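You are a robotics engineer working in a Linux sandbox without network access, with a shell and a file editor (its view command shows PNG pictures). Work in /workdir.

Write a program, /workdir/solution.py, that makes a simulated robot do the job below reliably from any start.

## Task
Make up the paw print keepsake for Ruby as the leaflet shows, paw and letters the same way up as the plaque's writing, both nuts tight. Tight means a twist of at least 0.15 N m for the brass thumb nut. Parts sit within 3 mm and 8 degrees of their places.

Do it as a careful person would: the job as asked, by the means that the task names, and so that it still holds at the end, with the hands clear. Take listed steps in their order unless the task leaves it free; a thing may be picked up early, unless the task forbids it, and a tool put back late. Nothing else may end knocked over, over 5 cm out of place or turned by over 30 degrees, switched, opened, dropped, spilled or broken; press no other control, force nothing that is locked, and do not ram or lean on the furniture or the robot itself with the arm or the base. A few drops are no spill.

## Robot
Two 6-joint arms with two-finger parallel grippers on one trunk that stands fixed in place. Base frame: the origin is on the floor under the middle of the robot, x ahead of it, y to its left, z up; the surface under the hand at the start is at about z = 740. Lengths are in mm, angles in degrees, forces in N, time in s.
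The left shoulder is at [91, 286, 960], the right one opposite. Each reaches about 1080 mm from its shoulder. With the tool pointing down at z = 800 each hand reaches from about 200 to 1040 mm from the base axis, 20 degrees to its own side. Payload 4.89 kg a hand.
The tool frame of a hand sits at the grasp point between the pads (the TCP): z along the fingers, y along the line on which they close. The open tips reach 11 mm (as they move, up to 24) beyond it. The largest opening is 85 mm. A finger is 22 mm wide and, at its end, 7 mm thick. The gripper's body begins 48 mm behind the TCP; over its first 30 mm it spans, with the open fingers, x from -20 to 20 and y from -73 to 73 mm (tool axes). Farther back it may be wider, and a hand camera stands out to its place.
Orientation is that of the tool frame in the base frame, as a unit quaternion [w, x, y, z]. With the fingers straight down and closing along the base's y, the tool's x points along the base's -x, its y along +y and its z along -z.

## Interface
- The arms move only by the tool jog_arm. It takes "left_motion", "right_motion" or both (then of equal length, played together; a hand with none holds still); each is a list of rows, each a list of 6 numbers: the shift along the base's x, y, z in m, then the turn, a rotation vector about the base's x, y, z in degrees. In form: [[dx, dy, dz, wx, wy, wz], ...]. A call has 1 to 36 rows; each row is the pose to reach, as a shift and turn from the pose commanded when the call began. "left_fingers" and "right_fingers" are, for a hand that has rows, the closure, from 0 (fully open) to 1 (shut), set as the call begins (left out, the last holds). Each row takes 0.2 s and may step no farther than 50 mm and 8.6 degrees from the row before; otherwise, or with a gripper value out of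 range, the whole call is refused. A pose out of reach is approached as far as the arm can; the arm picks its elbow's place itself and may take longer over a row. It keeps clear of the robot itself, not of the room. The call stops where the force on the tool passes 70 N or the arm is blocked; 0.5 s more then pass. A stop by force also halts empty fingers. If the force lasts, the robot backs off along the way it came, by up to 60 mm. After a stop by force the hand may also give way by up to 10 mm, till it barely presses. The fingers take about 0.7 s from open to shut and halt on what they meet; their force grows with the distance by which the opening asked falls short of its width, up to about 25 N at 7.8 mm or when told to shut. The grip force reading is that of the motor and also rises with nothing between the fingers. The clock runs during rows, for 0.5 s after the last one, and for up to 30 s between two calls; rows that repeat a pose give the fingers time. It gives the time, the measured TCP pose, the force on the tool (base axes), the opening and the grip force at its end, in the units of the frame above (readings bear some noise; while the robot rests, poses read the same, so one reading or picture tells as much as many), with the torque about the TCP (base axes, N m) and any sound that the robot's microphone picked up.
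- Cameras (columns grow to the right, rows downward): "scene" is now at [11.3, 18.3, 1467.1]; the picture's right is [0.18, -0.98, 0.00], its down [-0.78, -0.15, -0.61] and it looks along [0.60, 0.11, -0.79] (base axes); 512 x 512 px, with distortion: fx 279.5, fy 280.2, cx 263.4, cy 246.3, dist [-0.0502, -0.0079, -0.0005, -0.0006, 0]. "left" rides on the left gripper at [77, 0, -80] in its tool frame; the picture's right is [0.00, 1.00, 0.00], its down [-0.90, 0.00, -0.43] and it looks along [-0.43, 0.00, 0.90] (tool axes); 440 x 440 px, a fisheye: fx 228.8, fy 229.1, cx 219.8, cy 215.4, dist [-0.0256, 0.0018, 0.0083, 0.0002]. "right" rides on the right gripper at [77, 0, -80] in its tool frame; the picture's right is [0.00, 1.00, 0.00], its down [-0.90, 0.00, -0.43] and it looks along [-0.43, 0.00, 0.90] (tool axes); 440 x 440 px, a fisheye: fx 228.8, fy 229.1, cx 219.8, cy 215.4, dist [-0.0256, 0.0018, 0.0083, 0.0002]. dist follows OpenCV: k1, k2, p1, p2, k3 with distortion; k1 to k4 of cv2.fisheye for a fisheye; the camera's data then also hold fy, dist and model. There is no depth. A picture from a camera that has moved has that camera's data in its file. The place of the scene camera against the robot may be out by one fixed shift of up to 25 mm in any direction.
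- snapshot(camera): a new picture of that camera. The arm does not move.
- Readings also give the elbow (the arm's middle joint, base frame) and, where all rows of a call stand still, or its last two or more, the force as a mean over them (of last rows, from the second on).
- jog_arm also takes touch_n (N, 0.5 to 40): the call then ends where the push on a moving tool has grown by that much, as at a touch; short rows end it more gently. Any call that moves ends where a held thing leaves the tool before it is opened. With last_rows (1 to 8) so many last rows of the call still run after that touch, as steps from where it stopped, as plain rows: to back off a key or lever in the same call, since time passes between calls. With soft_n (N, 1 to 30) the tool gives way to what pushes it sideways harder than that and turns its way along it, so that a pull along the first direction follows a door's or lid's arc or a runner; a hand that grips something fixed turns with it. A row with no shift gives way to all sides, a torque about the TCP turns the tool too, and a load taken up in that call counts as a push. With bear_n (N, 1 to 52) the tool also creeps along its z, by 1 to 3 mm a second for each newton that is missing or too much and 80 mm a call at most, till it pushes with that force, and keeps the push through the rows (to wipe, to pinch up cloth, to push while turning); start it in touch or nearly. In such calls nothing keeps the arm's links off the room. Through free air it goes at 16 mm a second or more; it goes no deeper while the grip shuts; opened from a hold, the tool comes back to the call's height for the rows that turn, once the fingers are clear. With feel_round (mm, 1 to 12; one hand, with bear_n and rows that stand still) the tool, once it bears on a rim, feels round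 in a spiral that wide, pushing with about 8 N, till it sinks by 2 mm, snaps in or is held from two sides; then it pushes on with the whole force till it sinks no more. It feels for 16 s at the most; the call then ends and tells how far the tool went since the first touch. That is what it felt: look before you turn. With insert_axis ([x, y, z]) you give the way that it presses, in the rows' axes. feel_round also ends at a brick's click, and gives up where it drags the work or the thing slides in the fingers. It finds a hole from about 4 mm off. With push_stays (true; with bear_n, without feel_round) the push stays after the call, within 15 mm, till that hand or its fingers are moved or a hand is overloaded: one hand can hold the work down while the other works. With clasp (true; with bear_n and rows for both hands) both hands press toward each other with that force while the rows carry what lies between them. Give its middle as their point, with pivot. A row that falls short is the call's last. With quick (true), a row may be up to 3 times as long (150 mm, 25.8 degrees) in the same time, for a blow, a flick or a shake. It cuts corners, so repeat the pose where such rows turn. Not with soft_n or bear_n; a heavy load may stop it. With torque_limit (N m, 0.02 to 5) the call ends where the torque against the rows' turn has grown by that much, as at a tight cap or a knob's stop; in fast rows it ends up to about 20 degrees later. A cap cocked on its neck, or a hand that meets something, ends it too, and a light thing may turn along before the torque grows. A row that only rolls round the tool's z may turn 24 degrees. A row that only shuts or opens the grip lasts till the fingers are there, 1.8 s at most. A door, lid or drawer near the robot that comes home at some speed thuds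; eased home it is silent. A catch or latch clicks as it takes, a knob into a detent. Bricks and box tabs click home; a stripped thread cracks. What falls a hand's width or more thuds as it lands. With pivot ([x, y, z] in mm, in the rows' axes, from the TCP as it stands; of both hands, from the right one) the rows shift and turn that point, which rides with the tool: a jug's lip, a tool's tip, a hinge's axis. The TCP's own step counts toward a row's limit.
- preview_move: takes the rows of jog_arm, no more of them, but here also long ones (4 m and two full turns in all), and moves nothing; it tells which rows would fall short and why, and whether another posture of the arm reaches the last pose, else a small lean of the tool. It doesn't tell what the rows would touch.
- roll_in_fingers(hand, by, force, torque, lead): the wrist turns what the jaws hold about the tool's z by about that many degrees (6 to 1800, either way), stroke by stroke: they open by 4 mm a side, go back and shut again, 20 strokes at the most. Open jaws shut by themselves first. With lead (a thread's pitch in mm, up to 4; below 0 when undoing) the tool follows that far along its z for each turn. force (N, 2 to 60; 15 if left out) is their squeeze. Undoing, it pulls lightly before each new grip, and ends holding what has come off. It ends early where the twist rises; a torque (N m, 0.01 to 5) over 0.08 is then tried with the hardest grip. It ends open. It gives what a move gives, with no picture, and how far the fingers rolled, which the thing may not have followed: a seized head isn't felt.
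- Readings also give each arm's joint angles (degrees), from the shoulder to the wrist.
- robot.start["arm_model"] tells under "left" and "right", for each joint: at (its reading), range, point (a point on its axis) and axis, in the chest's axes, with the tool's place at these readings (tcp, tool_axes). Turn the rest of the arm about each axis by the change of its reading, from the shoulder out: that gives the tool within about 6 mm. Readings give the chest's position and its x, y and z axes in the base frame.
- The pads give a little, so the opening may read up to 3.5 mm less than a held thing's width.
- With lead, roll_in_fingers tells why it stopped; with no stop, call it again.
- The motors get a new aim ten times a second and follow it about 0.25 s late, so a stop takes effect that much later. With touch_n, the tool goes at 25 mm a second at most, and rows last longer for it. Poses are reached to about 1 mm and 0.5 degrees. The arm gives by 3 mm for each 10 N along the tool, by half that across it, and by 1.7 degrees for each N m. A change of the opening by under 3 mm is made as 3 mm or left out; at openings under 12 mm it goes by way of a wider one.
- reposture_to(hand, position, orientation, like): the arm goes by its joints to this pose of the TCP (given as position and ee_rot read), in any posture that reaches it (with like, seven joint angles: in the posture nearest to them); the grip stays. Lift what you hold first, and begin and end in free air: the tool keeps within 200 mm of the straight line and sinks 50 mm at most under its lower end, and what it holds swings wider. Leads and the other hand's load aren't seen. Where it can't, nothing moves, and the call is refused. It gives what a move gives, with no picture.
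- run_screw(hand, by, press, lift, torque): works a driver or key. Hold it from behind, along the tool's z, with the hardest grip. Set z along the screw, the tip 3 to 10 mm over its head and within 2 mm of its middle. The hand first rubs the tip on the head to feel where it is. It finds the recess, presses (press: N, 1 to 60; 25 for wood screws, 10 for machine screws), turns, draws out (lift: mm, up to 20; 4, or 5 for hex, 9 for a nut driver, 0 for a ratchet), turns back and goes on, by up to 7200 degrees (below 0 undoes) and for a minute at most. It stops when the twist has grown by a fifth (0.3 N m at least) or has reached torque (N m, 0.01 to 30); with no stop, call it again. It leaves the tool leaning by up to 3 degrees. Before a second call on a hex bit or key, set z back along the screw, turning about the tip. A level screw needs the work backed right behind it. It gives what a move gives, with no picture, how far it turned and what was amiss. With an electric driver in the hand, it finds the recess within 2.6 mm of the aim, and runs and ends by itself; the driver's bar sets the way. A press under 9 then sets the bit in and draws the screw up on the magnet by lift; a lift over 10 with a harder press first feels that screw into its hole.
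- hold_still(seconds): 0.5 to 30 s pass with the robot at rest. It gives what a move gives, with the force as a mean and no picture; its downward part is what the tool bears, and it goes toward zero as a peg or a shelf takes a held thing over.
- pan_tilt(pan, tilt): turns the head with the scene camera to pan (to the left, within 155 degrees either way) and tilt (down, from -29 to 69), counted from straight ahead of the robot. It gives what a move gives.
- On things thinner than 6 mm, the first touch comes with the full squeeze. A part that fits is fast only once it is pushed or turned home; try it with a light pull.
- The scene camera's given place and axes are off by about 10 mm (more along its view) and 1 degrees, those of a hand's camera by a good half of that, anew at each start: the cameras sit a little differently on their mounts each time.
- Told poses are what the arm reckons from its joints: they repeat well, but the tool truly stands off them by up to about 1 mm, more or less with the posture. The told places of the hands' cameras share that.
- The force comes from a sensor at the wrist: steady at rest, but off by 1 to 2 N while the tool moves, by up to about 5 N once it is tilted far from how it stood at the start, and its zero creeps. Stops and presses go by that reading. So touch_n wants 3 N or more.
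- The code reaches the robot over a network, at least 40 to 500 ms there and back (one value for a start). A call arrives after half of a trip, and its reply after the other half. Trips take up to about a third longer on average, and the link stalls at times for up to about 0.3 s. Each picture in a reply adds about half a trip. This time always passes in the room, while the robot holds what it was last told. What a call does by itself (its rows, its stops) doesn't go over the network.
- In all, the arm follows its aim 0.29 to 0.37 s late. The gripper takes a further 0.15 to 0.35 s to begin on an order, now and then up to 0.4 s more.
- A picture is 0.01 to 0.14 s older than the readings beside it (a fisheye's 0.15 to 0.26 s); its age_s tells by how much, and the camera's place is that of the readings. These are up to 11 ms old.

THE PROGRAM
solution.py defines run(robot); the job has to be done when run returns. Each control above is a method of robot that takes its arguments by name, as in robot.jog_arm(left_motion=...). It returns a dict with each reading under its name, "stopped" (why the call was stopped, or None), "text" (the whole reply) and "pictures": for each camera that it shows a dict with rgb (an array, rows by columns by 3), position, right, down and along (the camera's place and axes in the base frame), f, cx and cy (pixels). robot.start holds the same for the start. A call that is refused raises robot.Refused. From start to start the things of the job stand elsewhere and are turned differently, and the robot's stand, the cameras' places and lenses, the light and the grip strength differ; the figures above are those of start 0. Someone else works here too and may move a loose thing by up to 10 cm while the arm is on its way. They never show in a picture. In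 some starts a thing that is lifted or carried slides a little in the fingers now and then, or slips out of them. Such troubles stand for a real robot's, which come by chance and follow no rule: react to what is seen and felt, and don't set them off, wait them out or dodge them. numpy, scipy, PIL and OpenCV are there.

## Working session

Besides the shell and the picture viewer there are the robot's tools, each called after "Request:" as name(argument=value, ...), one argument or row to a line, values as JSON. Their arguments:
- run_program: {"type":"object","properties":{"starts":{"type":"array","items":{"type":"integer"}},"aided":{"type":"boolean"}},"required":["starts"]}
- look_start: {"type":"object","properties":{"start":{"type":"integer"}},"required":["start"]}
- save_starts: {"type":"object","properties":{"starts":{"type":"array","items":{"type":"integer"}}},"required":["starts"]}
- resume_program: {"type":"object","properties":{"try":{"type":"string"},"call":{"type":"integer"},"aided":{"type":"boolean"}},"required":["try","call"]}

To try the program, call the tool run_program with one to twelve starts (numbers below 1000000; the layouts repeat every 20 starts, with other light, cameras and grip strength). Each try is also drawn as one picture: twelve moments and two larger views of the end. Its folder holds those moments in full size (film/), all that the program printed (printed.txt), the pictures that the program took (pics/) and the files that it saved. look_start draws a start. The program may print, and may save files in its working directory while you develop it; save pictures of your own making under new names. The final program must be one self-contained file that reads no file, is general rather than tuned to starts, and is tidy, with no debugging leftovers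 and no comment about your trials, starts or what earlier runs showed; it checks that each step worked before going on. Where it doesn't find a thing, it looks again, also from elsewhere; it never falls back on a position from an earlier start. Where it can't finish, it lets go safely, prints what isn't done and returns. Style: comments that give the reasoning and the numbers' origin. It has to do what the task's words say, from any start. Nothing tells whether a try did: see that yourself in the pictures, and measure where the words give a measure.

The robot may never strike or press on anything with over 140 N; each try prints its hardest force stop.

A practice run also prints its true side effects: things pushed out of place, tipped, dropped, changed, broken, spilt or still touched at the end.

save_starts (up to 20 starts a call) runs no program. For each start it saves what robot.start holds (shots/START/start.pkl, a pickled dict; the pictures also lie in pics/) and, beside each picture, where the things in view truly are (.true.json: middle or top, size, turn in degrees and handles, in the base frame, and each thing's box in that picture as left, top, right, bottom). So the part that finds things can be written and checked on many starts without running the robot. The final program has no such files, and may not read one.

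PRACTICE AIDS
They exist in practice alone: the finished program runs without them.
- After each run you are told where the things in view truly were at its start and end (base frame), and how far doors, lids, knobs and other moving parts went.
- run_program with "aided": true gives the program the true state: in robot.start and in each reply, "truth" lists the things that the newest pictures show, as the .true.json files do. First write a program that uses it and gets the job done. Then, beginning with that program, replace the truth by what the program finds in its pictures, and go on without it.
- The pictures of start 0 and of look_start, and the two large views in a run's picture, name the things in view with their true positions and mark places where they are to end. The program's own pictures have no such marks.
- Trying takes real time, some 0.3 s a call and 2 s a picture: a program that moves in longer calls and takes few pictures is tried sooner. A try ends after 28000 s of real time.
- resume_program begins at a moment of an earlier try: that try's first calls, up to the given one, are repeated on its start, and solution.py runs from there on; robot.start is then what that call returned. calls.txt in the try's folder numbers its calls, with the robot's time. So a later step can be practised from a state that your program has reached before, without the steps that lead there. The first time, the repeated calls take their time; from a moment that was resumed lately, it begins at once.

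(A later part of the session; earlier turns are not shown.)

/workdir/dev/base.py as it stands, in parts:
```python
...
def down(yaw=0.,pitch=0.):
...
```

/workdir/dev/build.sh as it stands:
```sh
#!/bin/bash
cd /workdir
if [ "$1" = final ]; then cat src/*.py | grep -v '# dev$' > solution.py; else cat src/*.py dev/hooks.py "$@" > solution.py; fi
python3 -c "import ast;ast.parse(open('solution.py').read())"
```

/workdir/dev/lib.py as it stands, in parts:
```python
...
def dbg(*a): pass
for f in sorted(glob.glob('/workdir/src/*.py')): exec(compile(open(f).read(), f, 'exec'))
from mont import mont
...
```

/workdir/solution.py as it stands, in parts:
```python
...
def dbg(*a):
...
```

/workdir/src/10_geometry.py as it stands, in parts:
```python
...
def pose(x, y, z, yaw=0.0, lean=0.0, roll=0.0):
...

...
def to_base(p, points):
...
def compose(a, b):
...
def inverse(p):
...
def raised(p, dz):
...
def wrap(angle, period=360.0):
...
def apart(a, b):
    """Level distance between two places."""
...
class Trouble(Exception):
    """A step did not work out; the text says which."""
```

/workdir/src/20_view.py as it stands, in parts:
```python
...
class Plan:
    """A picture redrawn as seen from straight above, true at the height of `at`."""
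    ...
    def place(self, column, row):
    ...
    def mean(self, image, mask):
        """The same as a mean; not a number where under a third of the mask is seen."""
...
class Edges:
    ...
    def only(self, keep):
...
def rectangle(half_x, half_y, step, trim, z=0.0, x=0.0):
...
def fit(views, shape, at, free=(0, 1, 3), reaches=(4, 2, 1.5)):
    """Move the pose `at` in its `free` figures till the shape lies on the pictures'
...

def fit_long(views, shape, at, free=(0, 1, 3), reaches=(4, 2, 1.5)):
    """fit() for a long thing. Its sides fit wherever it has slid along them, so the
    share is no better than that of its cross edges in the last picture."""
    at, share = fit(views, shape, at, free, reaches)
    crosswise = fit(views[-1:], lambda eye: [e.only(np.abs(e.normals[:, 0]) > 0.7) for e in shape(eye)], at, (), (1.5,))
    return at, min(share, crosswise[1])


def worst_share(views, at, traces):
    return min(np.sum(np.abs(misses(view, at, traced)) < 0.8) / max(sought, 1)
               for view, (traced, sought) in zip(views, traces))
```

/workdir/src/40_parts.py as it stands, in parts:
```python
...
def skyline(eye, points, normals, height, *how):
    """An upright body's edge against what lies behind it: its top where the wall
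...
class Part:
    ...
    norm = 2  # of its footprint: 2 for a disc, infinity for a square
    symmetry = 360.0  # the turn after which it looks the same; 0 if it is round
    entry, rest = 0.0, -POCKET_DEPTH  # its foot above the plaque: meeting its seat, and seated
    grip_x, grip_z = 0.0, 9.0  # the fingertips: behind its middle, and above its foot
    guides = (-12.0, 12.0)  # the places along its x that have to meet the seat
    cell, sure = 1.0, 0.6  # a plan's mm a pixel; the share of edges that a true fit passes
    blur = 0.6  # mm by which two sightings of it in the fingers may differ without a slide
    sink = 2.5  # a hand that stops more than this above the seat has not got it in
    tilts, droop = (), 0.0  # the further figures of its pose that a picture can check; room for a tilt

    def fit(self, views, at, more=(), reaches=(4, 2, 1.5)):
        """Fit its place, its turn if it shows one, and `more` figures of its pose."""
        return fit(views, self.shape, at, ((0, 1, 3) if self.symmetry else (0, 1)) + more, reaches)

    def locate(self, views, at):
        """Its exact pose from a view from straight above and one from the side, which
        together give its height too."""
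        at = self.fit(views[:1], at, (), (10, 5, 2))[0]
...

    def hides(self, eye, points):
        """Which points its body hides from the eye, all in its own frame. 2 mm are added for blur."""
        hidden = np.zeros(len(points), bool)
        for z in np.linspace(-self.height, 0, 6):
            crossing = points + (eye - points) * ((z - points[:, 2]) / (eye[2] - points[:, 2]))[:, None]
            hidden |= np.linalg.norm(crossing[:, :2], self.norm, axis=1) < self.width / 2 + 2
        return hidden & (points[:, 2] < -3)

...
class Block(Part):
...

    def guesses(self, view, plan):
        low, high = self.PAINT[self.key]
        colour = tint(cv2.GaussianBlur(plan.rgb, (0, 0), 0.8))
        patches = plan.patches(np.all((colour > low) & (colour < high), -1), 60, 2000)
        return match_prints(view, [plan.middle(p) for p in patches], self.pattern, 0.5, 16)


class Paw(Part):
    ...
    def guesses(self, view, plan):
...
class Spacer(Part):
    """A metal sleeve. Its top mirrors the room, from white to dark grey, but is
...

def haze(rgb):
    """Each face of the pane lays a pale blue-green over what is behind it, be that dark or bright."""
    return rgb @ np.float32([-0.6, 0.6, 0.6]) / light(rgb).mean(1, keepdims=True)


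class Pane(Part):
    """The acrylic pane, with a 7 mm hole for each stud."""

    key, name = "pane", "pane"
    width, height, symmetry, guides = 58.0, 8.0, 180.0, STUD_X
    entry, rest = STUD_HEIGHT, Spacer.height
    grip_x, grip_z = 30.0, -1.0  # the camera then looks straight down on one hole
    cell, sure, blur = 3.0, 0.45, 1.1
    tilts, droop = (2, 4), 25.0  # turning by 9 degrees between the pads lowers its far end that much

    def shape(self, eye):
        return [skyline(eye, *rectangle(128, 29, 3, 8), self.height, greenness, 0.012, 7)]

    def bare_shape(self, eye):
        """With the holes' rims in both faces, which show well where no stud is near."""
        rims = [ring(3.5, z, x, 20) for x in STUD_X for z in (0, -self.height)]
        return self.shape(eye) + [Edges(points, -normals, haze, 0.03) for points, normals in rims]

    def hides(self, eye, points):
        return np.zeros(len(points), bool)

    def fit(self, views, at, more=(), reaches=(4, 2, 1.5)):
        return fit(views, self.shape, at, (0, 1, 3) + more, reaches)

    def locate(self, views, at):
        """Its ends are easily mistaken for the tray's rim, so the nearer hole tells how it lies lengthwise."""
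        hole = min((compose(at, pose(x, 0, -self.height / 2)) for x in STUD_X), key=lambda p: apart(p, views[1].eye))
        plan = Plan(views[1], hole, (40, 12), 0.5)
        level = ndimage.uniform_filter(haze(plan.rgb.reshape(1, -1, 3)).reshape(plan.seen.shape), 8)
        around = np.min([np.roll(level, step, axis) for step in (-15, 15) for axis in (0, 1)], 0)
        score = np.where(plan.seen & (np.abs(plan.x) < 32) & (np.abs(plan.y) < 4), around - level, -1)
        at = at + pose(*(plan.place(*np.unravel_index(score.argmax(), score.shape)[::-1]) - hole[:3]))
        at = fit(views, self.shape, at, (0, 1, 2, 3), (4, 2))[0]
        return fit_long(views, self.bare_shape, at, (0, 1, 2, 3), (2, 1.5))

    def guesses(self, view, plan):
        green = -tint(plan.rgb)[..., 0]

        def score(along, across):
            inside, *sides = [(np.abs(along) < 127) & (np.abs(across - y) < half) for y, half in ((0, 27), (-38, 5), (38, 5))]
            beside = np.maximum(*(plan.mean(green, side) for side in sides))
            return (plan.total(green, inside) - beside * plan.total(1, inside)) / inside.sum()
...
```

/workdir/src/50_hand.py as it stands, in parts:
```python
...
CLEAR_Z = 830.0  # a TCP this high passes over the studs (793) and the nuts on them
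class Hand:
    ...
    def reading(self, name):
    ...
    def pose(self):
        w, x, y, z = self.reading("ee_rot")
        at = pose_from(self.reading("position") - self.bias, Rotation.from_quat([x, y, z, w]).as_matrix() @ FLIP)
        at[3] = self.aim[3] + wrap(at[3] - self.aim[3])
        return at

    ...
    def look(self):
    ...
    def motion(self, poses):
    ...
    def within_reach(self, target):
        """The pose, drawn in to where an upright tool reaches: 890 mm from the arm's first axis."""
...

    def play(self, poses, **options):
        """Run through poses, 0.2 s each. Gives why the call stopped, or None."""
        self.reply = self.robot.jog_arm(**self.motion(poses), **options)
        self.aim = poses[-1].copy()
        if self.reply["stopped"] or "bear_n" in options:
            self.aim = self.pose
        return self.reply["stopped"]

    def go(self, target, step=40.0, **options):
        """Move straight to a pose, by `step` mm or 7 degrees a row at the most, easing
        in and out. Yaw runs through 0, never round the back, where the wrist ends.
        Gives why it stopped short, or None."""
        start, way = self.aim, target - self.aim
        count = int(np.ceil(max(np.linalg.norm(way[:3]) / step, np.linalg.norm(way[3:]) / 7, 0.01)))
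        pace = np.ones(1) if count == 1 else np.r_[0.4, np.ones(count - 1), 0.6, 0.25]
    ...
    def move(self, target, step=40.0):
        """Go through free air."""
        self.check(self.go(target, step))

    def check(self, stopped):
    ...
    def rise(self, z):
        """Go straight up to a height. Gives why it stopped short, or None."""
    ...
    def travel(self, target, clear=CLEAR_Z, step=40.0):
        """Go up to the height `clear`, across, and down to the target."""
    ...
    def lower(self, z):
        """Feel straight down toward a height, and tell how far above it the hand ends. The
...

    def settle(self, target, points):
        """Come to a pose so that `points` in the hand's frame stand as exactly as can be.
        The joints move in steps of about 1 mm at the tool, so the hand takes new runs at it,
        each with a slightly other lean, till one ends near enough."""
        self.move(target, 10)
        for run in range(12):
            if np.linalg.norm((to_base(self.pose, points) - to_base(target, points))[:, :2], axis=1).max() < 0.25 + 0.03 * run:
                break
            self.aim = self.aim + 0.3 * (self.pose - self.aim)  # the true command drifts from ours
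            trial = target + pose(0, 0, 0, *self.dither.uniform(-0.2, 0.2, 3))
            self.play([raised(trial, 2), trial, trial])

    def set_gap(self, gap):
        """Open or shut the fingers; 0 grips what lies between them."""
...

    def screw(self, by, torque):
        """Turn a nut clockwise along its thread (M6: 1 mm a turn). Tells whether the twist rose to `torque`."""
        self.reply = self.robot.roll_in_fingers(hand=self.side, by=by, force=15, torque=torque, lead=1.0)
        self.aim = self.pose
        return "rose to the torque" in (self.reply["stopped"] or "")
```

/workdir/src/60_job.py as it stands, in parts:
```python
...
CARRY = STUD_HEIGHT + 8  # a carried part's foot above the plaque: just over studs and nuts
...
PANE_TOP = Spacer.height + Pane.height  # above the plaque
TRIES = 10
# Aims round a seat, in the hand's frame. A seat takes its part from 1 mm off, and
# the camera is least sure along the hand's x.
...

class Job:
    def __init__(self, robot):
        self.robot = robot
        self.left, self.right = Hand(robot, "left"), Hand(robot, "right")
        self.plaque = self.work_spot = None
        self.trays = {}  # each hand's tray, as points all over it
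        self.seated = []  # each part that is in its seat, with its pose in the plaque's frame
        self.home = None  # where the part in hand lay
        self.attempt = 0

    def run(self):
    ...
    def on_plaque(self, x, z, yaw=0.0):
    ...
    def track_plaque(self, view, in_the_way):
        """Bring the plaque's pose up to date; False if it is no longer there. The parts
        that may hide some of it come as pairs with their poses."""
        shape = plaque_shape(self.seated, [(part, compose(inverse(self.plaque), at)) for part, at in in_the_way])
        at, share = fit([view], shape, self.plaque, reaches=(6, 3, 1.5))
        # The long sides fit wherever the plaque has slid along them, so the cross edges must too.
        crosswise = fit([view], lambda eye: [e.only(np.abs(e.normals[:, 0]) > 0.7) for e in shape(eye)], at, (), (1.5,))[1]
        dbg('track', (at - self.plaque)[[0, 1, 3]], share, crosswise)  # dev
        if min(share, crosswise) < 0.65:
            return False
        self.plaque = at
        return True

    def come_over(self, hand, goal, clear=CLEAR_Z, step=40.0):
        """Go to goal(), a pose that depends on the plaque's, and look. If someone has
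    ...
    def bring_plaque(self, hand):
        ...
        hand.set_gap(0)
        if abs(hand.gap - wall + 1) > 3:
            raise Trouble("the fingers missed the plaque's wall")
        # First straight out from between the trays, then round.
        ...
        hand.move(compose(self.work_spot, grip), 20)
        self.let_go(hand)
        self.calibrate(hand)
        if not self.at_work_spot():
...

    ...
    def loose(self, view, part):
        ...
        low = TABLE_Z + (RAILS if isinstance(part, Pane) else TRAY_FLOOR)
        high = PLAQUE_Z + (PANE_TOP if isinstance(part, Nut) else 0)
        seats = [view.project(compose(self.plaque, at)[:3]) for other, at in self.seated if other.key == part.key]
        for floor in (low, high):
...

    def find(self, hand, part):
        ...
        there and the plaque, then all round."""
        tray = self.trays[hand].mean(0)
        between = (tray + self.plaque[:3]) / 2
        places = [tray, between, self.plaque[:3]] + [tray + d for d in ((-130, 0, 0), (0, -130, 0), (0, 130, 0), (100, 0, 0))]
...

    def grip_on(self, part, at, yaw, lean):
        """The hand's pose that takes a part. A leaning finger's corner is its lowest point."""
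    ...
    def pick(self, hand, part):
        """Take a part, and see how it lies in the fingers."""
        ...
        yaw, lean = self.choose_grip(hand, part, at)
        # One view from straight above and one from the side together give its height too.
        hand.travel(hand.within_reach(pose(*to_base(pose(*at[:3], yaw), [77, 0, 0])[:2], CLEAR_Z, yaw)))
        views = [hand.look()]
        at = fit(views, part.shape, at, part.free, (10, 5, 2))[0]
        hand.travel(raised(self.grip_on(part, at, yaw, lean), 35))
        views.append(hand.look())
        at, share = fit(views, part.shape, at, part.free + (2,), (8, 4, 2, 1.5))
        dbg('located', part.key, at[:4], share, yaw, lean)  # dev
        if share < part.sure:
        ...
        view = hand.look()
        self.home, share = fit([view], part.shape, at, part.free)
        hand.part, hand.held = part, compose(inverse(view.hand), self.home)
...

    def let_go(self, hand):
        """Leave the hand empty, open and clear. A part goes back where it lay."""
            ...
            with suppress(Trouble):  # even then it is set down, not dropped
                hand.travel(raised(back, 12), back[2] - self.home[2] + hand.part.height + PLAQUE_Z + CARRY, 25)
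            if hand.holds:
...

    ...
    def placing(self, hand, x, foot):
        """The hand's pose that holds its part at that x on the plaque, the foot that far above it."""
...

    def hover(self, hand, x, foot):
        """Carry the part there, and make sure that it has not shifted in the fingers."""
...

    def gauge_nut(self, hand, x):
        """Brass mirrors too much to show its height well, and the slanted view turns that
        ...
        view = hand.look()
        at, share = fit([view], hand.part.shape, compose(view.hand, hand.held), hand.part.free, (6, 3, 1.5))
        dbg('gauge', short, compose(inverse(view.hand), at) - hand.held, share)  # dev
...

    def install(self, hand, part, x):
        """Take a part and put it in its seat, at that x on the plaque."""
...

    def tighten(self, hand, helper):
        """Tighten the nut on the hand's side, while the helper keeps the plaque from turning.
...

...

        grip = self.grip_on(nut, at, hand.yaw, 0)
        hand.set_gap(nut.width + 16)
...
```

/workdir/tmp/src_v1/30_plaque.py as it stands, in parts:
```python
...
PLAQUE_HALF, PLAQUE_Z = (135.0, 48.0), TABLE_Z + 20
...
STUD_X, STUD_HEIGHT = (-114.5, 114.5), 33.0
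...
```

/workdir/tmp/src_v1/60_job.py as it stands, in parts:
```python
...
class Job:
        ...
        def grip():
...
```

```bash
cd /workdir; cat > dev/ed.py <<'E'
def sub(f,a,b,n=1):
    s=open(f).read(); assert a in s,(f,a); open(f,'w').write(s.replace(a,b) if n==0 else s.replace(a,b,n))
def between(f,a,b,new):
    s=open(f).read(); i=s.index(a); j=s.index(b,i) if b else len(s); open(f,'w').write(s[:i]+new+s[j:])
G,V,Q,P,H,J=['/workdir/src/'+f for f in ('10_geometry.py','20_view.py','30_plaque.py','40_parts.py','50_hand.py','60_job.py')]
E
python3 - <<'E'
exec(open('dev/ed.py').read())
between(V,'def fit_long','def worst_share','''def fit_long(view, shape, at, free, reaches):
    """fit() for a long thing. Its sides fit wherever it has slid along them, so the
    share is no better than that of its cross edges."""
    at, share = fit([view], shape, at, free, reaches)
    crosswise = fit([view], lambda eye: [e.only(np.abs(e.normals[:, 0]) > 0.7) for e in shape(eye)], at, (), (1.5,))
    return at, min(share, crosswise[1])


''')
sub(P,'''    tilts, droop = (), 0.0  # the further figures of its pose that a picture can check; room for a tilt
''','''    droop = 0.0  # how much lower than its grip it may hang after a slide
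''')
sub(P,'''    def hides(self, eye, points):
        """Which''','''    def follow(self, view, at):
        """Its pose in the fingers or in its seat, near `at`; None if it does not show
        there. Shadows and neighbours spoil more of its edges than in the open."""
        at, share = self.fit([view], at)
        dbg('follow', self.key, share)  # dev
        return at if share > 0.6 * self.sure else None

    def hides(self, eye, points):
        """Which''')
between(P,'def haze','    def guesses(self, view, plan):\n        green','''class Pane(Part):
    """The acrylic pane. It lays a pale blue-green over what is behind it, but for a
    7 mm hole for each stud."""

    key, name = "pane", "pane"
    width, height, symmetry, guides = 58.0, 8.0, 180.0, STUD_X
    entry, rest = STUD_HEIGHT, Spacer.height
    grip_x, grip_z = 30.0, -1.0  # the camera then looks straight down on one hole
    cell, sure = 3.0, 0.4
    droop = 25.0  # its far end, if it turns by 9 degrees between the pads

    def shape(self, eye):
        return [skyline(eye, *rectangle(128, 29, 3, 8), self.height, greenness, 0.012, 7)]

    def locate(self, views, at):
        """Its ends are easily mistaken for the tray's rim, so the nearer hole tells how it lies lengthwise."""
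        hole = min((compose(at, pose(x, 0, -self.height / 2)) for x in STUD_X), key=lambda p: apart(p, views[1].eye))
        plan = Plan(views[1], hole, (40, 12), 0.5)
        haze = ndimage.uniform_filter(plan.rgb @ [-1.0, 1.0, 1.0], 8)
        around = np.min([np.roll(haze, step, axis) for step in (-15, 15) for axis in (0, 1)], 0)
        score = np.where(plan.seen & (np.abs(plan.x) < 32) & (np.abs(plan.y) < 4), around - haze, -np.inf)
        row, column = np.unravel_index(score.argmax(), score.shape)
        return self.fit(views, at + pose(*(plan.place(column, row) - hole[:3])), (2,))

    def follow(self, view, at):
        """Over the bright plaque its outline is clear and long enough to give height and tilt as well."""
        at, share = fit_long(view, self.shape, at, (0, 1, 2, 3, 4), (10, 5, 3, 1.5))
        dbg('follow', self.key, share)  # dev
        return at if share > 0.6 else None

    def hides(self, eye, points):
        return np.zeros(len(points), bool)

''')
# hand
sub(H,'''        at[3] = self.aim[3] + wrap(at[3] - self.aim[3])
''','''        joints = self.reading("joint angles")  # they tell which way round the wrist is wound
        at[3] = joints[0] - joints[6] + wrap(at[3] - joints[0] + joints[6])
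''')
between(H,'    def play(','    def go(','''    def play(self, poses, **options):
        """Run through poses, 0.2 s each. Gives why the call stopped, or None."""
        self.reply = self.robot.jog_arm(**self.motion(poses), **options)
        self.aim, stopped = poses[-1].copy(), self.reply["stopped"]
        if not stopped and self.off_aim(8, 4):
            stopped = "kept short of its aim"
        if stopped:
            self.aim = self.pose
        return stopped

    def off_aim(self, mm, degrees):
        return np.any(np.abs(self.pose - self.aim) > [mm] * 3 + [degrees] * 3)

''')
sub(H,'''        """Go through free air."""
        self.check(self.go(target, step))
''','''        """Go through free air. An error over the joints' own is left from a stop under load: make it good."""
        self.check(self.go(target, step))
        if self.off_aim(1.6, 0.7):
            dbg('resync', self.pose - self.aim)  # dev
            self.aim = self.pose
            self.check(self.go(target, step))
''')
sub(H,'''    def settle(self''','''    def feel(self):
        """Press lightly and feel round for the seat that the held part is resting beside."""
        self.play([self.aim] * 3, bear_n=6, feel_round=3, insert_axis=[0, 0, -1])
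        self.aim = self.pose

    def settle(self''')
between(H,'    def screw(',None,'''    def screw(self, start, by, torque):
        """From the pose `start`, turn a nut clockwise along its thread (M6: 1 mm a turn).
        Tells whether the twist rose to `torque`. The fingers end open."""
        self.move(start)
        self.reply = self.robot.roll_in_fingers(hand=self.side, by=by, force=15, torque=torque, lead=1.0)
        self.aim = self.pose
        dbg('screw', by, torque, self.pose - start, self.reply['fingers rolled'], self.gap, self.reply['stopped'])  # dev
        return "rose to the torque" in (self.reply["stopped"] or "")
''')
# job
between(J,'# Aims round a seat','\n\nclass Job','')
between(J,'        at, share = fit([view], shape, self.plaque, reaches','        self.plaque = at\n        return True','''        at, share = fit_long(view, shape, self.plaque, (0, 1, 3), (6, 3, 1.5))
        dbg('track', (at - self.plaque)[[0, 1, 3]], share)  # dev
        if share < 0.65:
            return False
''')
sub(J,'''        high = PLAQUE_Z + (PANE_TOP if isinstance(part, Nut) else 0)
''','''        high = PLAQUE_Z + {"pane": Spacer.height, "nut": PANE_TOP}.get(part.key, 0)
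''')
sub(J,'''        tray = self.trays[hand].mean(0)
''','''        tray = self.trays[hand].mean(0) + ((0, 0, 0), (-35, 20, 0), (10, -25, 0))[self.attempt % 3]  # lamps glare elsewhere
''')
between(J,'        # One view from straight above and one','        dbg(\'located\'','''        hand.travel(hand.within_reach(pose(*to_base(pose(*at[:3], yaw), [77, 0, 0])[:2], CLEAR_Z, yaw)))
        views = [hand.look()]
        hand.travel(raised(self.grip_on(part, at, yaw, lean), 35))
        at, share = part.locate(views + [hand.look()], at)
''')
sub(J,"self.home, share = fit([view], part.shape, at, part.free)","self.home, share = part.fit([view], at)")
sub(J,"back[2] - self.home[2] + hand.part.height + PLAQUE_Z + CARRY, 25)","self.carrying(hand), 25)")
between(J,'    def hover(','    def gauge_nut','''    def carrying(self, hand):
        """The hand's height for carrying its part."""
        return self.placing(hand, 0, CARRY + hand.part.droop)[2]

    def hover(self, hand, x, foot):
        """Carry the part there, and see whether it has shifted in the fingers. A small part's
        tilt cannot be seen, so it has to be taken anew; the pane's can be allowed for."""
        part = hand.part
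        view = self.come_over(hand, lambda: self.placing(hand, x, foot), self.carrying(hand), 25)
        if not hand.holds:
            raise Trouble(f"the {part.name} slipped out")
        before = compose(view.hand, hand.held)
        now = part.follow(view, before)
        dbg('hover', None if now is None else compose(inverse(before), now), hand.gap)  # dev
        if now is not None and isinstance(part, Pane):
            hand.held = compose(inverse(view.hand), now)
        elif now is None or apart(now, before) > part.blur or abs(now[3] - before[3]) > 1.5:
            raise Trouble(f"the {part.name} slid in the fingers")

''')
sub(J,"at, share = fit([view], hand.part.shape, compose(view.hand, hand.held), hand.part.free, (6, 3, 1.5))","at, share = hand.part.fit([view], compose(view.hand, hand.held), (), (6, 3, 1.5))")
between(J,'    def install(','    def tighten(','''    def insert(self, hand, x):
        """Lower the held part into its seat; False if it stays out."""
        part = hand.part
        self.hover(hand, x, part.entry + 8)
        hand.settle(self.placing(hand, x, part.entry + 2), to_base(hand.held, [[g, 0, -part.height] for g in part.guides]))
        z = self.placing(hand, x, part.rest)[2]
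        hand.lower(z - 1)
        dbg('lowered', hand.pose - self.placing(hand, x, part.rest), hand.reading('force'))  # dev
        # A stud can catch a part twice: on its tip, and on a step 11 mm further down. The pane
        # may hang on one step and yet let the hand come down, so it is always felt home.
        for run in range(2):
            if hand.pose[2] - z > part.sink or isinstance(part, Pane) and run == 0:
                hand.feel()
                dbg('felt', hand.pose - self.placing(hand, x, part.rest), hand.reading('force'))  # dev
        return hand.pose[2] - z < part.sink

    def install(self, hand, part, x):
        """Take a part and put it in its seat, at that x on the plaque."""
        self.pick(hand, part)
        if isinstance(part, Nut):
            self.gauge_nut(hand, x)
        elif not isinstance(part, Spacer):
            self.hover(hand, x, CARRY + part.droop)
        if not any(self.insert(hand, x) for _ in range(3)):
            raise Trouble(f"the {part.name} does not go into its seat")
        hand.part = None
        hand.set_gap(part.width + 12)
        if isinstance(part, Nut):
            self.run_down(hand)
        hand.rise(hand.aim[2] + 40)
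        view = hand.look()
        seat = pose(x, 0, (PANE_TOP if isinstance(part, Nut) else part.rest) + part.height)
        if not self.track_plaque(view, [(part, compose(self.plaque, seat))]):
            view = self.come_over(hand, lambda: self.on_plaque(x, 100, 180 if x < 0 else 0))
        at = part.follow(view, compose(self.plaque, seat))
        at = None if at is None else compose(inverse(self.plaque), at)
        dbg('seated', part.key, None if at is None else at - seat)  # dev
        ends = [[g, 0, 0] for g in part.guides]
        if at is None or np.abs(to_base(at, ends) - to_base(seat, ends)).max() > 2.5 or abs(at[3]) > 5:
            raise Trouble(f"the {part.name} does not show in its seat")
        self.seated.append((part, at))

    # -- The nuts -----------------------------------------------------------

    def run_down(self, hand):
        """Spin a nut down till it bears on the pane, six turns and 6 mm away. The twist is
        kept well under the 0.17 N m at which the loose plaque would turn along."""
        start = hand.aim
        if not any(hand.screw(raised(start, -sunk), 900, 0.1) for sunk in (0, 2.5, 5, 5)):
            raise Trouble("the thumb nut does not draw tight")
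        hand.move(raised(start, -3))

''')
between(J,'        grip = self.grip_on(nut, at, hand.yaw, 0)','        self.let_go(hand)\n        self.let_go(helper)','''        grip = self.grip_on(nut, at, hand.yaw + 30, 0)
        hand.set_gap(nut.width + 16)
        hand.travel(raised(grip, 35), CLEAR_Z + 40)
        now = nut.follow(hand.look(), at)
        dbg('nut', None if now is None else (now - at)[:2])  # dev
        if now is None or apart(now, at) > 2.5:
            raise Trouble("the thumb nut is not where it was seen")
        hand.move(raised(grip, 14), 20)
        if hand.lower(grip[2]) > 1.5:
            raise Trouble("the fingers did not get round the thumb nut")
        # The pads ride over the nut's corners at about 0.25 N m, which limits the first
        # stroke. A second one then has to meet a twist safely over the 0.15 N m asked for.
        hand.screw(grip, 60, 0.35)
        if not any(hand.screw(grip, 60, torque) for torque in (0.2, 0.17)):
            raise Trouble("the thumb nut did not show its twist")
''')
E
dev/build.sh; python3 -m pyflakes solution.py 2>/dev/null | head; grep -n "\.free" solution.py
```

```text
(no output)
```

```bash
cd /workdir; python3 - <<'E'
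exec(open('dev/ed.py').read())
sub(J,'''        hand.set_gap(part.width + 12)
        if isinstance(part, Nut):
            self.run_down(hand)
''','''        if isinstance(part, Nut):
            self.run_down(hand)
        hand.set_gap(part.width + 12)
''')
E
dev/build.sh
cat > dev/sum.sh <<'E'
#!/bin/bash
# summary of troubles per run
for d in /workdir/runs/$1_start*; do echo "== $(basename $d) $(tail -1 $d/dbg.txt | cut -c1-90)"; grep -E "${2:-PRINT Try|STOP|SOUND|resync}" $d/dbg.txt | cut -c1-${3:-150}; done
E
chmod +x dev/sum.sh
```

```text
(no output)
```

Request:
run_program(
  starts=[21,43,102,107,124,145],
  aided=true,
)

```text
start 21: the program ran to its end; ended at 97 s after 52 calls; force stops 0; side effects: none; picture: runs/020_start21/film.png
truly, at the start (base frame, mm): oak plaque middle [826.0, 102.0, 767.0], turned -87.0 degrees; paw cast middle [905.0, 420.0, 752.0], turned -90.0 degrees; red letter block middle [790.0, 320.0, 753.0], turned -82.0 degrees; yellow letter block middle [795.0, 442.0, 753.0], turned -96.0 degrees; green letter block middle [900.0, 322.0, 753.0], turned -100.0 degrees; blue letter block middle [820.0, 380.0, 753.0], turned -85.0 degrees; acrylic pane middle [909.0, -241.0, 758.0], turned -88.0 degrees; spacer sleeve middle [799.0, -151.0, 752.0], turned -88.0 degrees; spacer sleeve middle [801.0, -211.0, 752.0], turned -88.0 degrees; brass thumb nut middle [804.0, -276.0, 751.0], turned -88.0 degrees; brass thumb nut middle [806.0, -337.0, 751.0], turned -88.0 degrees; keepsake parts tray middle [847.0, -244.0, 747.0], turned -88.0 degrees
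truly, at the end (base frame, mm): oak plaque middle [569.0, 74.0, 767.0], turned -90.0 degrees; paw cast middle [905.0, 420.0, 752.0], turned -90.0 degrees; red letter block middle [790.0, 320.0, 753.0], turned -82.0 degrees; yellow letter block middle [795.0, 442.0, 753.0], turned -96.0 degrees; green letter block middle [900.0, 322.0, 753.0], turned -100.0 degrees; blue letter block middle [820.0, 380.0, 753.0], turned -85.0 degrees; acrylic pane middle [909.0, -241.0, 758.0], turned -88.0 degrees; spacer sleeve middle [799.0, -151.0, 752.0], turned -88.0 degrees; spacer sleeve middle [801.0, -211.0, 752.0], turned -88.0 degrees; brass thumb nut middle [804.0, -276.0, 751.0], turned -88.0 degrees; brass thumb nut middle [806.0, -337.0, 751.0], turned -88.0 degrees; keepsake parts tray middle [847.0, -244.0, 747.0], turned -88.0 degrees
Try 1 of 10: the left hand was kept short of its aim.
Try 2 of 10: the left hand was kept short of its aim.
Try 3 of 10: the left hand was kept short of its aim.
Try 4 of 10: the left hand was kept short of its aim.
Try 5 of 10: the left hand was kept short of its aim.
Try 6 of 10: the left hand was kept short of its aim.
Try 7 of 10: the left hand was kept short of its aim.
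Try 8 of 10: the left hand was kept short of its aim.
Try 9 of 10: the left hand was kept short of its aim.
Try 10 of 10: the left hand was kept short of its aim.
Not finished: 10 tries at one step failed.

start 43: the program ran to its end; ended at 87 s after 46 calls; force stops 0; side effects: none; picture: runs/020_start43/film.png
truly, at the start (base frame, mm): oak plaque middle [876.0, 137.0, 767.0], turned -7.0 degrees; paw cast middle [955.0, 470.0, 752.0], turned -90.0 degrees; red letter block middle [840.0, 370.0, 753.0], turned -82.0 degrees; yellow letter block middle [845.0, 492.0, 753.0], turned -96.0 degrees; green letter block middle [950.0, 372.0, 753.0], turned -100.0 degrees; blue letter block middle [870.0, 430.0, 753.0], turned -85.0 degrees; acrylic pane middle [960.0, -140.0, 758.0], turned -87.0 degrees; spacer sleeve middle [849.0, -50.0, 752.0], turned -87.0 degrees; spacer sleeve middle [852.0, -110.0, 752.0], turned -87.0 degrees; brass thumb nut middle [855.0, -175.0, 751.0], turned -87.0 degrees; brass thumb nut middle [858.0, -237.0, 751.0], turned -87.0 degrees; keepsake parts tray middle [898.0, -143.0, 747.0], turned -87.0 degrees
truly, at the end (base frame, mm): oak plaque middle [637.0, 147.0, 767.0], turned -90.0 degrees; paw cast middle [955.0, 470.0, 752.0], turned -90.0 degrees; red letter block middle [840.0, 370.0, 753.0], turned -82.0 degrees; yellow letter block middle [845.0, 492.0, 753.0], turned -96.0 degrees; green letter block middle [950.0, 372.0, 753.0], turned -100.0 degrees; blue letter block middle [870.0, 430.0, 753.0], turned -85.0 degrees; acrylic pane middle [960.0, -140.0, 758.0], turned -87.0 degrees; spacer sleeve middle [849.0, -50.0, 752.0], turned -87.0 degrees; spacer sleeve middle [852.0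, -110.0, 752.0], turned -87.0 degrees; brass thumb nut middle [855.0, -175.0, 751.0], turned -87.0 degrees; brass thumb nut middle [858.0, -237.0, 751.0], turned -87.0 degrees; keepsake parts tray middle [900.0, 430.0, 746.0], turned -90.0 degrees; keepsake parts tray middle [898.0, -143.0, 747.0], turned -87.0 degrees
Try 1 of 10: the left hand was kept short of its aim.
Try 2 of 10: the left hand was kept short of its aim.
Try 3 of 10: the left hand was kept short of its aim.
Try 4 of 10: the left hand was kept short of its aim.
Try 5 of 10: the left hand was kept short of its aim.
Try 6 of 10: the left hand was kept short of its aim.
Try 7 of 10: the left hand was kept short of its aim.
Try 8 of 10: the left hand was kept short of its aim.
Try 9 of 10: the left hand was kept short of its aim.
Try 10 of 10: the left hand was kept short of its aim.
Not finished: 10 tries at one step failed.

start 102: the program ran to its end; ended at 59 s after 36 calls; force stops 0; side effects: none; picture: runs/020_start102/film.png
truly, at the start (base frame, mm): oak plaque middle [779.0, 113.0, 767.0], turned -165.0 degrees; paw cast middle [905.0, 420.0, 752.0], turned -90.0 degrees; red letter block middle [790.0, 320.0, 753.0], turned -82.0 degrees; yellow letter block middle [795.0, 442.0, 753.0], turned -96.0 degrees; green letter block middle [900.0, 322.0, 753.0], turned -100.0 degrees; blue letter block middle [820.0, 380.0, 753.0], turned -85.0 degrees; acrylic pane middle [911.0, -217.0, 758.0], turned -85.0 degrees; spacer sleeve middle [795.0, -132.0, 752.0], turned -85.0 degrees; spacer sleeve middle [801.0, -192.0, 752.0], turned -85.0 degrees; brass thumb nut middle [807.0, -257.0, 751.0], turned -85.0 degrees; brass thumb nut middle [813.0, -319.0,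 751.0], turned -85.0 degrees; keepsake parts tray middle [850.0, 380.0, 746.0], turned -90.0 degrees; keepsake parts tray middle [849.0, -223.0, 747.0], turned -85.0 degrees
truly, at the end (base frame, mm): oak plaque middle [779.0, 113.0, 767.0], turned -165.0 degrees; paw cast middle [905.0, 420.0, 752.0], turned -90.0 degrees; red letter block middle [790.0, 320.0, 753.0], turned -82.0 degrees; yellow letter block middle [795.0, 442.0, 753.0], turned -96.0 degrees; green letter block middle [900.0, 322.0, 753.0], turned -100.0 degrees; blue letter block middle [820.0, 380.0, 753.0], turned -85.0 degrees; acrylic pane middle [911.0, -217.0, 758.0], turned -85.0 degrees; spacer sleeve middle [795.0, -132.0, 752.0], turned -85.0 degrees; spacer sleeve middle [801.0, -192.0, 752.0], turned -85.0 degrees; brass thumb nut middle [807.0, -257.0, 751.0], turned -85.0 degrees; brass thumb nut middle [813.0, -319.0, 751.0], turned -85.0 degrees; keepsake parts tray middle [850.0, 380.0, 746.0], turned -90.0 degrees; keepsake parts tray middle [849.0, -223.0, 747.0], turned -85.0 degrees; keepsake leaflet middle [1120.0, 67.0, 873.0], turned -90.0 degrees
Try 1 of 10: the left hand was kept short of its aim.
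Try 2 of 10: the left hand was kept short of its aim.
Try 3 of 10: the left hand was kept short of its aim.
Try 4 of 10: the left hand was kept short of its aim.
Try 5 of 10: the left hand was kept short of its aim.
Try 6 of 10: the left hand was kept short of its aim.
Try 7 of 10: the left hand was kept short of its aim.
Try 8 of 10: the left hand was kept short of its aim.
Try 9 of 10: the left hand was kept short of its aim.
Try 10 of 10: the left hand was kept short of its aim.
Not finished: 10 tries at one step failed.

start 107: the program ran to its end; ended at 225 s after 121 calls; force stops 0; side effects: none; picture: runs/020_start107/film.png
truly, at the start (base frame, mm): oak plaque middle [866.0, 172.0, 767.0], turned 83.0 degrees; paw cast middle [959.0, 484.0, 752.0], turned -90.0 degrees; red letter block middle [845.0, 383.0, 753.0], turned -82.0 degrees; yellow letter block middle [849.0, 505.0, 753.0], turned -96.0 degrees; green letter block middle [955.0, 386.0, 753.0], turned -100.0 degrees; blue letter block middle [874.0, 443.0, 753.0], turned -85.0 degrees; acrylic pane middle [962.0, -167.0, 758.0], turned -89.0 degrees; spacer sleeve middle [854.0, -73.0, 752.0], turned -89.0 degrees; spacer sleeve middle [854.0, -133.0, 752.0], turned -89.0 degrees; brass thumb nut middle [855.0, -198.0, 751.0], turned -89.0 degrees; brass thumb nut middle [856.0, -260.0, 751.0], turned -89.0 degrees; teal t-shirt middle [734.0, 746.0, 786.0], its own corners (two of the hem, then the upper outer ends) [[691.0, 647.0, 742.0], [710.0, 680.0, 741.0], [774.0, 649.0, 770.0], [760.0, 650.0, 744.0]], the middle of its top edge [756.0, 805.0, 819.0], 13% lying open
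truly, at the end (base frame, mm): oak plaque middle [630.0, 140.0, 767.0], turned -90.0 degrees; paw cast middle [630.0, 206.0, 761.0], turned -90.0 degrees; red letter block middle [630.0, 153.0, 762.0], turned -90.0 degrees; yellow letter block middle [849.0, 505.0, 753.0], turned -96.0 degrees; green letter block middle [955.0, 386.0, 753.0], turned -100.0 degrees; blue letter block middle [874.0, 443.0, 753.0], turned -85.0 degrees; acrylic pane middle [962.0, -167.0, 758.0], turned -89.0 degrees; brass thumb nut middle [855.0, -198.0, 751.0], turned -89.0 degrees; brass thumb nut middle [856.0, -260.0, 751.0], turned -89.0 degrees; keepsake parts tray middle [904.0, 443.0, 746.0], turned -90.0 degrees; keepsake leaflet middle [1154.0, 189.0, 873.0], turned -94.0 degrees; teal t-shirt middle [734.0, 746.0, 786.0], its own corners (two of the hem, then the upper outer ends) [[691.0, 647.0, 742.0], [710.0, 680.0, 741.0], [774.0, 649.0, 770.0], [760.0, 650.0, 744.0]], the middle of its top edge [756.0, 805.0, 819.0], 13% lying open
Try 1 of 10: the left hand was kept short of its aim.
Try 1 of 10: the left hand was kept short of its aim.
Try 2 of 10: the left hand was kept short of its aim.
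Try 3 of 10: the left hand was kept short of its aim.
Try 4 of 10: the left hand was kept short of its aim.
Try 5 of 10: the left hand was kept short of its aim.
Try 6 of 10: the left hand was kept short of its aim.
Try 7 of 10: the left hand was kept short of its aim.
Try 8 of 10: the left hand was kept short of its aim.
Try 9 of 10: the left hand was kept short of its aim.
Try 10 of 10: the left hand was kept short of its aim.
Not finished: 10 tries at one step failed.

start 124: the program ran to its end; ended at 87 s after 43 calls; force stops 0; side effects: none; picture: runs/020_start124/film.png
truly, at the start (base frame, mm): oak plaque middle [806.0, 120.0, 767.0], turned -13.0 degrees; paw cast middle [905.0, 420.0, 752.0], turned -90.0 degrees; red letter block middle [790.0, 320.0, 753.0], turned -82.0 degrees; yellow letter block middle [795.0, 442.0, 753.0], turned -96.0 degrees; green letter block middle [900.0, 322.0, 753.0], turned -100.0 degrees; blue letter block middle [820.0, 380.0, 753.0], turned -85.0 degrees; acrylic pane middle [920.0, -202.0, 758.0], turned -89.0 degrees; spacer sleeve middle [811.0, -109.0, 752.0], turned -89.0 degrees; spacer sleeve middle [812.0, -169.0, 752.0], turned -89.0 degrees; brass thumb nut middle [814.0, -234.0, 751.0], turned -89.0 degrees; brass thumb nut middle [815.0, -296.0, 751.0], turned -89.0 degrees; keepsake parts tray middle [858.0, -203.0, 747.0], turned -89.0 degrees; keepsake parts tray middle [850.0, 380.0, 746.0], turned -90.0 degrees
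truly, at the end (base frame, mm): oak plaque middle [593.0, 91.0, 767.0], turned -90.0 degrees; paw cast middle [905.0, 420.0, 752.0], turned -90.0 degrees; red letter block middle [790.0, 320.0, 753.0], turned -82.0 degrees; yellow letter block middle [795.0, 442.0, 753.0], turned -96.0 degrees; green letter block middle [900.0, 322.0, 753.0], turned -100.0 degrees; blue letter block middle [820.0, 380.0, 753.0], turned -85.0 degrees; acrylic pane middle [920.0, -202.0, 758.0], turned -89.0 degrees; spacer sleeve middle [811.0, -109.0, 752.0], turned -89.0 degrees; spacer sleeve middle [812.0, -169.0, 752.0], turned -89.0 degrees; brass thumb nut middle [814.0, -234.0, 751.0], turned -89.0 degrees; brass thumb nut middle [815.0, -296.0, 751.0], turned -89.0 degrees; keepsake parts tray middle [858.0, -203.0, 747.0], turned -89.0 degrees; keepsake parts tray middle [850.0, 380.0, 746.0], turned -90.0 degrees
Try 1 of 10: the left hand was kept short of its aim.
Try 2 of 10: the left hand was kept short of its aim.
Try 3 of 10: the left hand was kept short of its aim.
Try 4 of 10: the left hand was kept short of its aim.
Try 5 of 10: the left hand was kept short of its aim.
Try 6 of 10: the left hand was kept short of its aim.
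Try 7 of 10: the left hand was kept short of its aim.
Try 8 of 10: the left hand was kept short of its aim.
Try 9 of 10: the left hand was kept short of its aim.
Try 10 of 10: the left hand was kept short of its aim.
Not finished: 10 tries at one step failed.

start 145: the program ran to its end; ended at 33 s after 22 calls; force stops 0; side effects: none; picture: runs/020_start145/film.png
truly, at the start (base frame, mm): oak plaque middle [905.0, 58.0, 767.0], turned 97.0 degrees; paw cast middle [956.0, 372.0, 752.0], turned -89.0 degrees; red letter block middle [842.0, 270.0, 753.0], turned -81.0 degrees; yellow letter block middle [846.0, 392.0, 753.0], turned -95.0 degrees; green letter block middle [952.0, 274.0, 753.0], turned -99.0 degrees; blue letter block middle [872.0, 331.0, 753.0], turned -84.0 degrees; acrylic pane middle [955.0, -290.0, 758.0], turned -98.0 degrees; spacer sleeve middle [862.0, -181.0, 752.0], turned -98.0 degrees; spacer sleeve middle [854.0, -241.0, 752.0], turned -98.0 degrees; brass thumb nut middle [845.0, -305.0, 751.0], turned -98.0 degrees; brass thumb nut middle [836.0, -366.0, 751.0], turned -98.0 degrees; teal t-shirt middle [734.0, 646.0, 786.0], its own corners (two of the hem, then the upper outer ends) [[691.0, 547.0, 742.0], [710.0, 580.0, 741.0], [774.0, 549.0, 770.0], [760.0, 550.0, 744.0]], the middle of its top edge [756.0, 705.0, 819.0], 13% lying open
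truly, at the end (base frame, mm): oak plaque middle [905.0, 58.0, 767.0], turned 97.0 degrees; paw cast middle [956.0, 372.0, 752.0], turned -89.0 degrees; red letter block middle [842.0, 270.0, 753.0], turned -81.0 degrees; yellow letter block middle [846.0, 392.0, 753.0], turned -95.0 degrees; green letter block middle [952.0, 274.0, 753.0], turned -99.0 degrees; blue letter block middle [872.0, 331.0, 753.0], turned -84.0 degrees; acrylic pane middle [955.0, -290.0, 758.0], turned -98.0 degrees; spacer sleeve middle [862.0, -181.0, 752.0], turned -98.0 degrees; spacer sleeve middle [854.0, -241.0, 752.0], turned -98.0 degrees; brass thumb nut middle [845.0, -305.0, 751.0], turned -98.0 degrees; brass thumb nut middle [836.0, -366.0, 751.0], turned -98.0 degrees; keepsake parts tray middle [902.0, 331.0, 746.0], turned -89.0 degrees; keepsake leaflet middle [1170.0, 94.0, 873.0], turned -88.0 degrees; keepsake parts tray middle [893.0, -281.0, 747.0], turned -98.0 degrees
Try 1 of 10: the left hand was kept short of its aim.
Try 2 of 10: the left hand was kept short of its aim.
Try 3 of 10: the left hand was kept short of its aim.
Try 4 of 10: the left hand was kept short of its aim.
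Try 5 of 10: the left hand was kept short of its aim.
Try 6 of 10: the left hand was kept short of its aim.
Try 7 of 10: the left hand was kept short of its aim.
Try 8 of 10: the left hand was kept short of its aim.
Try 9 of 10: the left hand was kept short of its aim.
Try 10 of 10: the left hand was kept short of its aim.
Not finished: 10 tries at one step failed.
```

```bash
cd /workdir; cat runs/020_start145/dbg.txt | cut -c1-170 | head -20; cat runs/020_start145/calls.txt; cat runs/020_start107/dbg.txt | grep -v "track\|follow" | cut -c1-150 | sed -n 5,40p; sed -n '/def play/,/def lower/p' src/50_hand.py
```

```text
[13 #2 c8] find_plaque [905.98  63.59 757.28  96.09   0.     0.  ] 0.97
[13 #2 c8] survey [854.  76. 760.  99.   0.   0.] [905.98  63.59 760.    96.09   0.     0.  ] [633.98  36.37 760.   -90.     0.     0.  ] 793.98 517.98
[14 #3 c10] find_plaque [905.62  63.81 757.63  96.19   0.     0.  ] 0.99
[19 #3 c11] PRINT Try 1 of 10: the left hand was kept short of its aim.
[22 #3 c12] PRINT Try 2 of 10: the left hand was kept short of its aim.
[23 #3 c13] PRINT Try 3 of 10: the left hand was kept short of its aim.
[24 #3 c14] PRINT Try 4 of 10: the left hand was kept short of its aim.
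[25 #3 c15] PRINT Try 5 of 10: the left hand was kept short of its aim.
[26 #3 c16] PRINT Try 6 of 10: the left hand was kept short of its aim.
[27 #3 c17] PRINT Try 7 of 10: the left hand was kept short of its aim.
[28 #3 c18] PRINT Try 8 of 10: the left hand was kept short of its aim.
[29 #3 c19] PRINT Try 9 of 10: the left hand was kept short of its aim.
[30 #3 c20] PRINT Try 10 of 10: the left hand was kept short of its aim.
[30 #3 c20] PRINT Not finished: 10 tries at one step failed.
1 0.1 s snapshot
2 0.2 s snapshot
3 2.4 s jog_arm
4 5.7 s jog_arm
5 7.0 s pan_tilt
6 7.0 s snapshot
7 12.6 s jog_arm
8 12.7 s snapshot
9 14.3 s jog_arm
10 14.4 s snapshot
11 18.8 s jog_arm
12 21.8 s jog_arm
13 22.9 s jog_arm
14 24.0 s jog_arm
15 25.1 s jog_arm
16 26.2 s jog_arm
17 27.3 s jog_arm
18 28.3 s jog_arm
19 29.4 s jog_arm
20 30.5 s jog_arm
21 31.4 s jog_arm
22 32.7 s jog_arm
[75 #9 c34] find_plaque [628.28 139.89 760.03  90.13   0.     0.  ] 1.0
[92 #13 c42] calibrate [-0.5   6.45 -4.06  0.81  0.31 -0.2 ] [628.74 140.02 761.18 -90.11   0.     0.  ] 0.92
[98 #14 c45] find paw [array([958.07, 483.57, 761.  , -89.6 ])]
[106 #16 c51] located paw [958.48 483.31 760.86 -89.94] 0.89 -89.6 0
[110 #16 c53] PRINT Try 1 of 10: the left hand was kept short of its aim.
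[117 #17 c57] find paw [array([957.73, 483.66, 761.  , -89.6 ])]
[124 #19 c63] located paw [958.51 483.27 761.16 -89.82] 0.87 -89.6 0
[134 #20 c68] gripped [ 1.16 -0.1  -0.37] 0.85 [ -0.36   0.53 -12.8   -0.27   0.06   0.05] 56.0
[142 #21 c71] hover [0.05 0.01 0.   0.65 0.   0.  ] 56.0
[144 #22 c73] hover [0.02 0.01 0.   0.52 0.   0.  ] 56.0
[149 #22 c75] lowered [ 0.34 -0.06 -0.1  -0.17  0.06 -0.28] [0.0, 0.2, 2.7]
[153 #23 c78] seated paw [ 0.34  0.22  0.    0.03 -0.    0.  ]
[160 #24 c82] find R [array([843.59, 382.89, 763.5 , -81.98])]
[168 #26 c88] located R [844.21 382.52 763.45 -80.82] 0.88 -81.98 0
[177 #27 c93] gripped [ 1.05 -0.52 -0.01] 1.0 [  0.48   0.47 -14.74  -0.14   0.12   0.38] 24.0
[184 #28 c96] hover [ 0.02 -0.03 -0.   -0.07 -0.   -0.  ] 24.0
[187 #29 c98] hover [ 0.02 -0.02 -0.   -0.19 -0.    0.  ] 24.0
[191 #29 c100] lowered [ 0.24 -0.02 -0.46  0.05  0.12 -0.27] [0.2, -0.2, 1.8]
[195 #30 c103] seated R [-0.19  0.36  0.    0.11 -0.    0.  ]
[203 #31 c107] find U [array([847.75, 505.08, 763.5 , -94.94])]
[206 #31 c109] PRINT Try 1 of 10: the left hand was kept short of its aim.
[210 #31 c110] PRINT Try 2 of 10: the left hand was kept short of its aim.
[211 #31 c111] PRINT Try 3 of 10: the left hand was kept short of its aim.
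[212 #31 c112] PRINT Try 4 of 10: the left hand was kept short of its aim.
[214 #31 c113] PRINT Try 5 of 10: the left hand was kept short of its aim.
[215 #31 c114] PRINT Try 6 of 10: the left hand was kept short of its aim.
[216 #31 c115] PRINT Try 7 of 10: the left hand was kept short of its aim.
[218 #31 c116] PRINT Try 8 of 10: the left hand was kept short of its aim.
[219 #31 c117] PRINT Try 9 of 10: the left hand was kept short of its aim.
[220 #31 c118] PRINT Try 10 of 10: the left hand was kept short of its aim.
[220 #31 c118] PRINT Not finished: 10 tries at one step failed.
    def play(self, poses, **options):
        """Run through poses, 0.2 s each. Gives why the call stopped, or None."""
        self.reply = self.robot.jog_arm(**self.motion(poses), **options)
        self.aim, stopped = poses[-1].copy(), self.reply["stopped"]
        if not stopped and self.off_aim(8, 4):
            stopped = "kept short of its aim"
        if stopped:
            self.aim = self.pose
        return stopped

    def off_aim(self, mm, degrees):
        return np.any(np.abs(self.pose - self.aim) > [mm] * 3 + [degrees] * 3)

    def go(self, target, step=40.0, **options):
        """Move straight to a pose, by `step` mm or 7 degrees a row at the most, easing
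        in and out. Yaw runs through 0, never round the back, where the wrist ends.
        Gives why it stopped short, or None."""
        start, way = self.aim, target - self.aim
        count = int(np.ceil(max(np.linalg.norm(way[:3]) / step, np.linalg.norm(way[3:]) / 7, 0.01)))
        pace = np.ones(1) if count == 1 else np.r_[0.4, np.ones(count - 1), 0.6, 0.25]
        # The arm lags by 0.4 s and a picture by 0.3 s more: two rows at rest see to both.
        poses = [start + share * way for share in np.cumsum(pace) / pace.sum()] + [target] * 2
        for i in range(0, len(poses), 24):  # 24 rows stay under half a turn
            stopped = self.play(poses[i:i + 24], **options)
            if stopped:
                return stopped
        return None

    def move(self, target, step=40.0):
        """Go through free air. An error over the joints' own is left from a stop under load: make it good."""
        self.check(self.go(target, step))
        if self.off_aim(1.6, 0.7):
            dbg('resync', self.pose - self.aim)  # dev
            self.aim = self.pose
            self.check(self.go(target, step))

    def check(self, stopped):
        if stopped:
            raise Trouble(f"the {self.side} hand was {stopped}")

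    def rise(self, z):
        """Go straight up to a height. Gives why it stopped short, or None."""
        return self.go(pose(*self.aim[:2], z, *self.aim[3:]), 15) if self.aim[2] < z - 1 else None

    def travel(self, target, clear=CLEAR_Z, step=40.0):
        """Go up to the height `clear`, across, and down to the target."""
        if apart(self.aim, target) > 10 or np.abs(self.aim - target)[3:].max() > 5:
            self.check(self.rise(clear))
            self.move(raised(target, max(clear - target[2], 0)), step)
        if np.abs(self.aim - target).max() > 0.01:
            self.move(target, 20)

    def lower(self, z):
```

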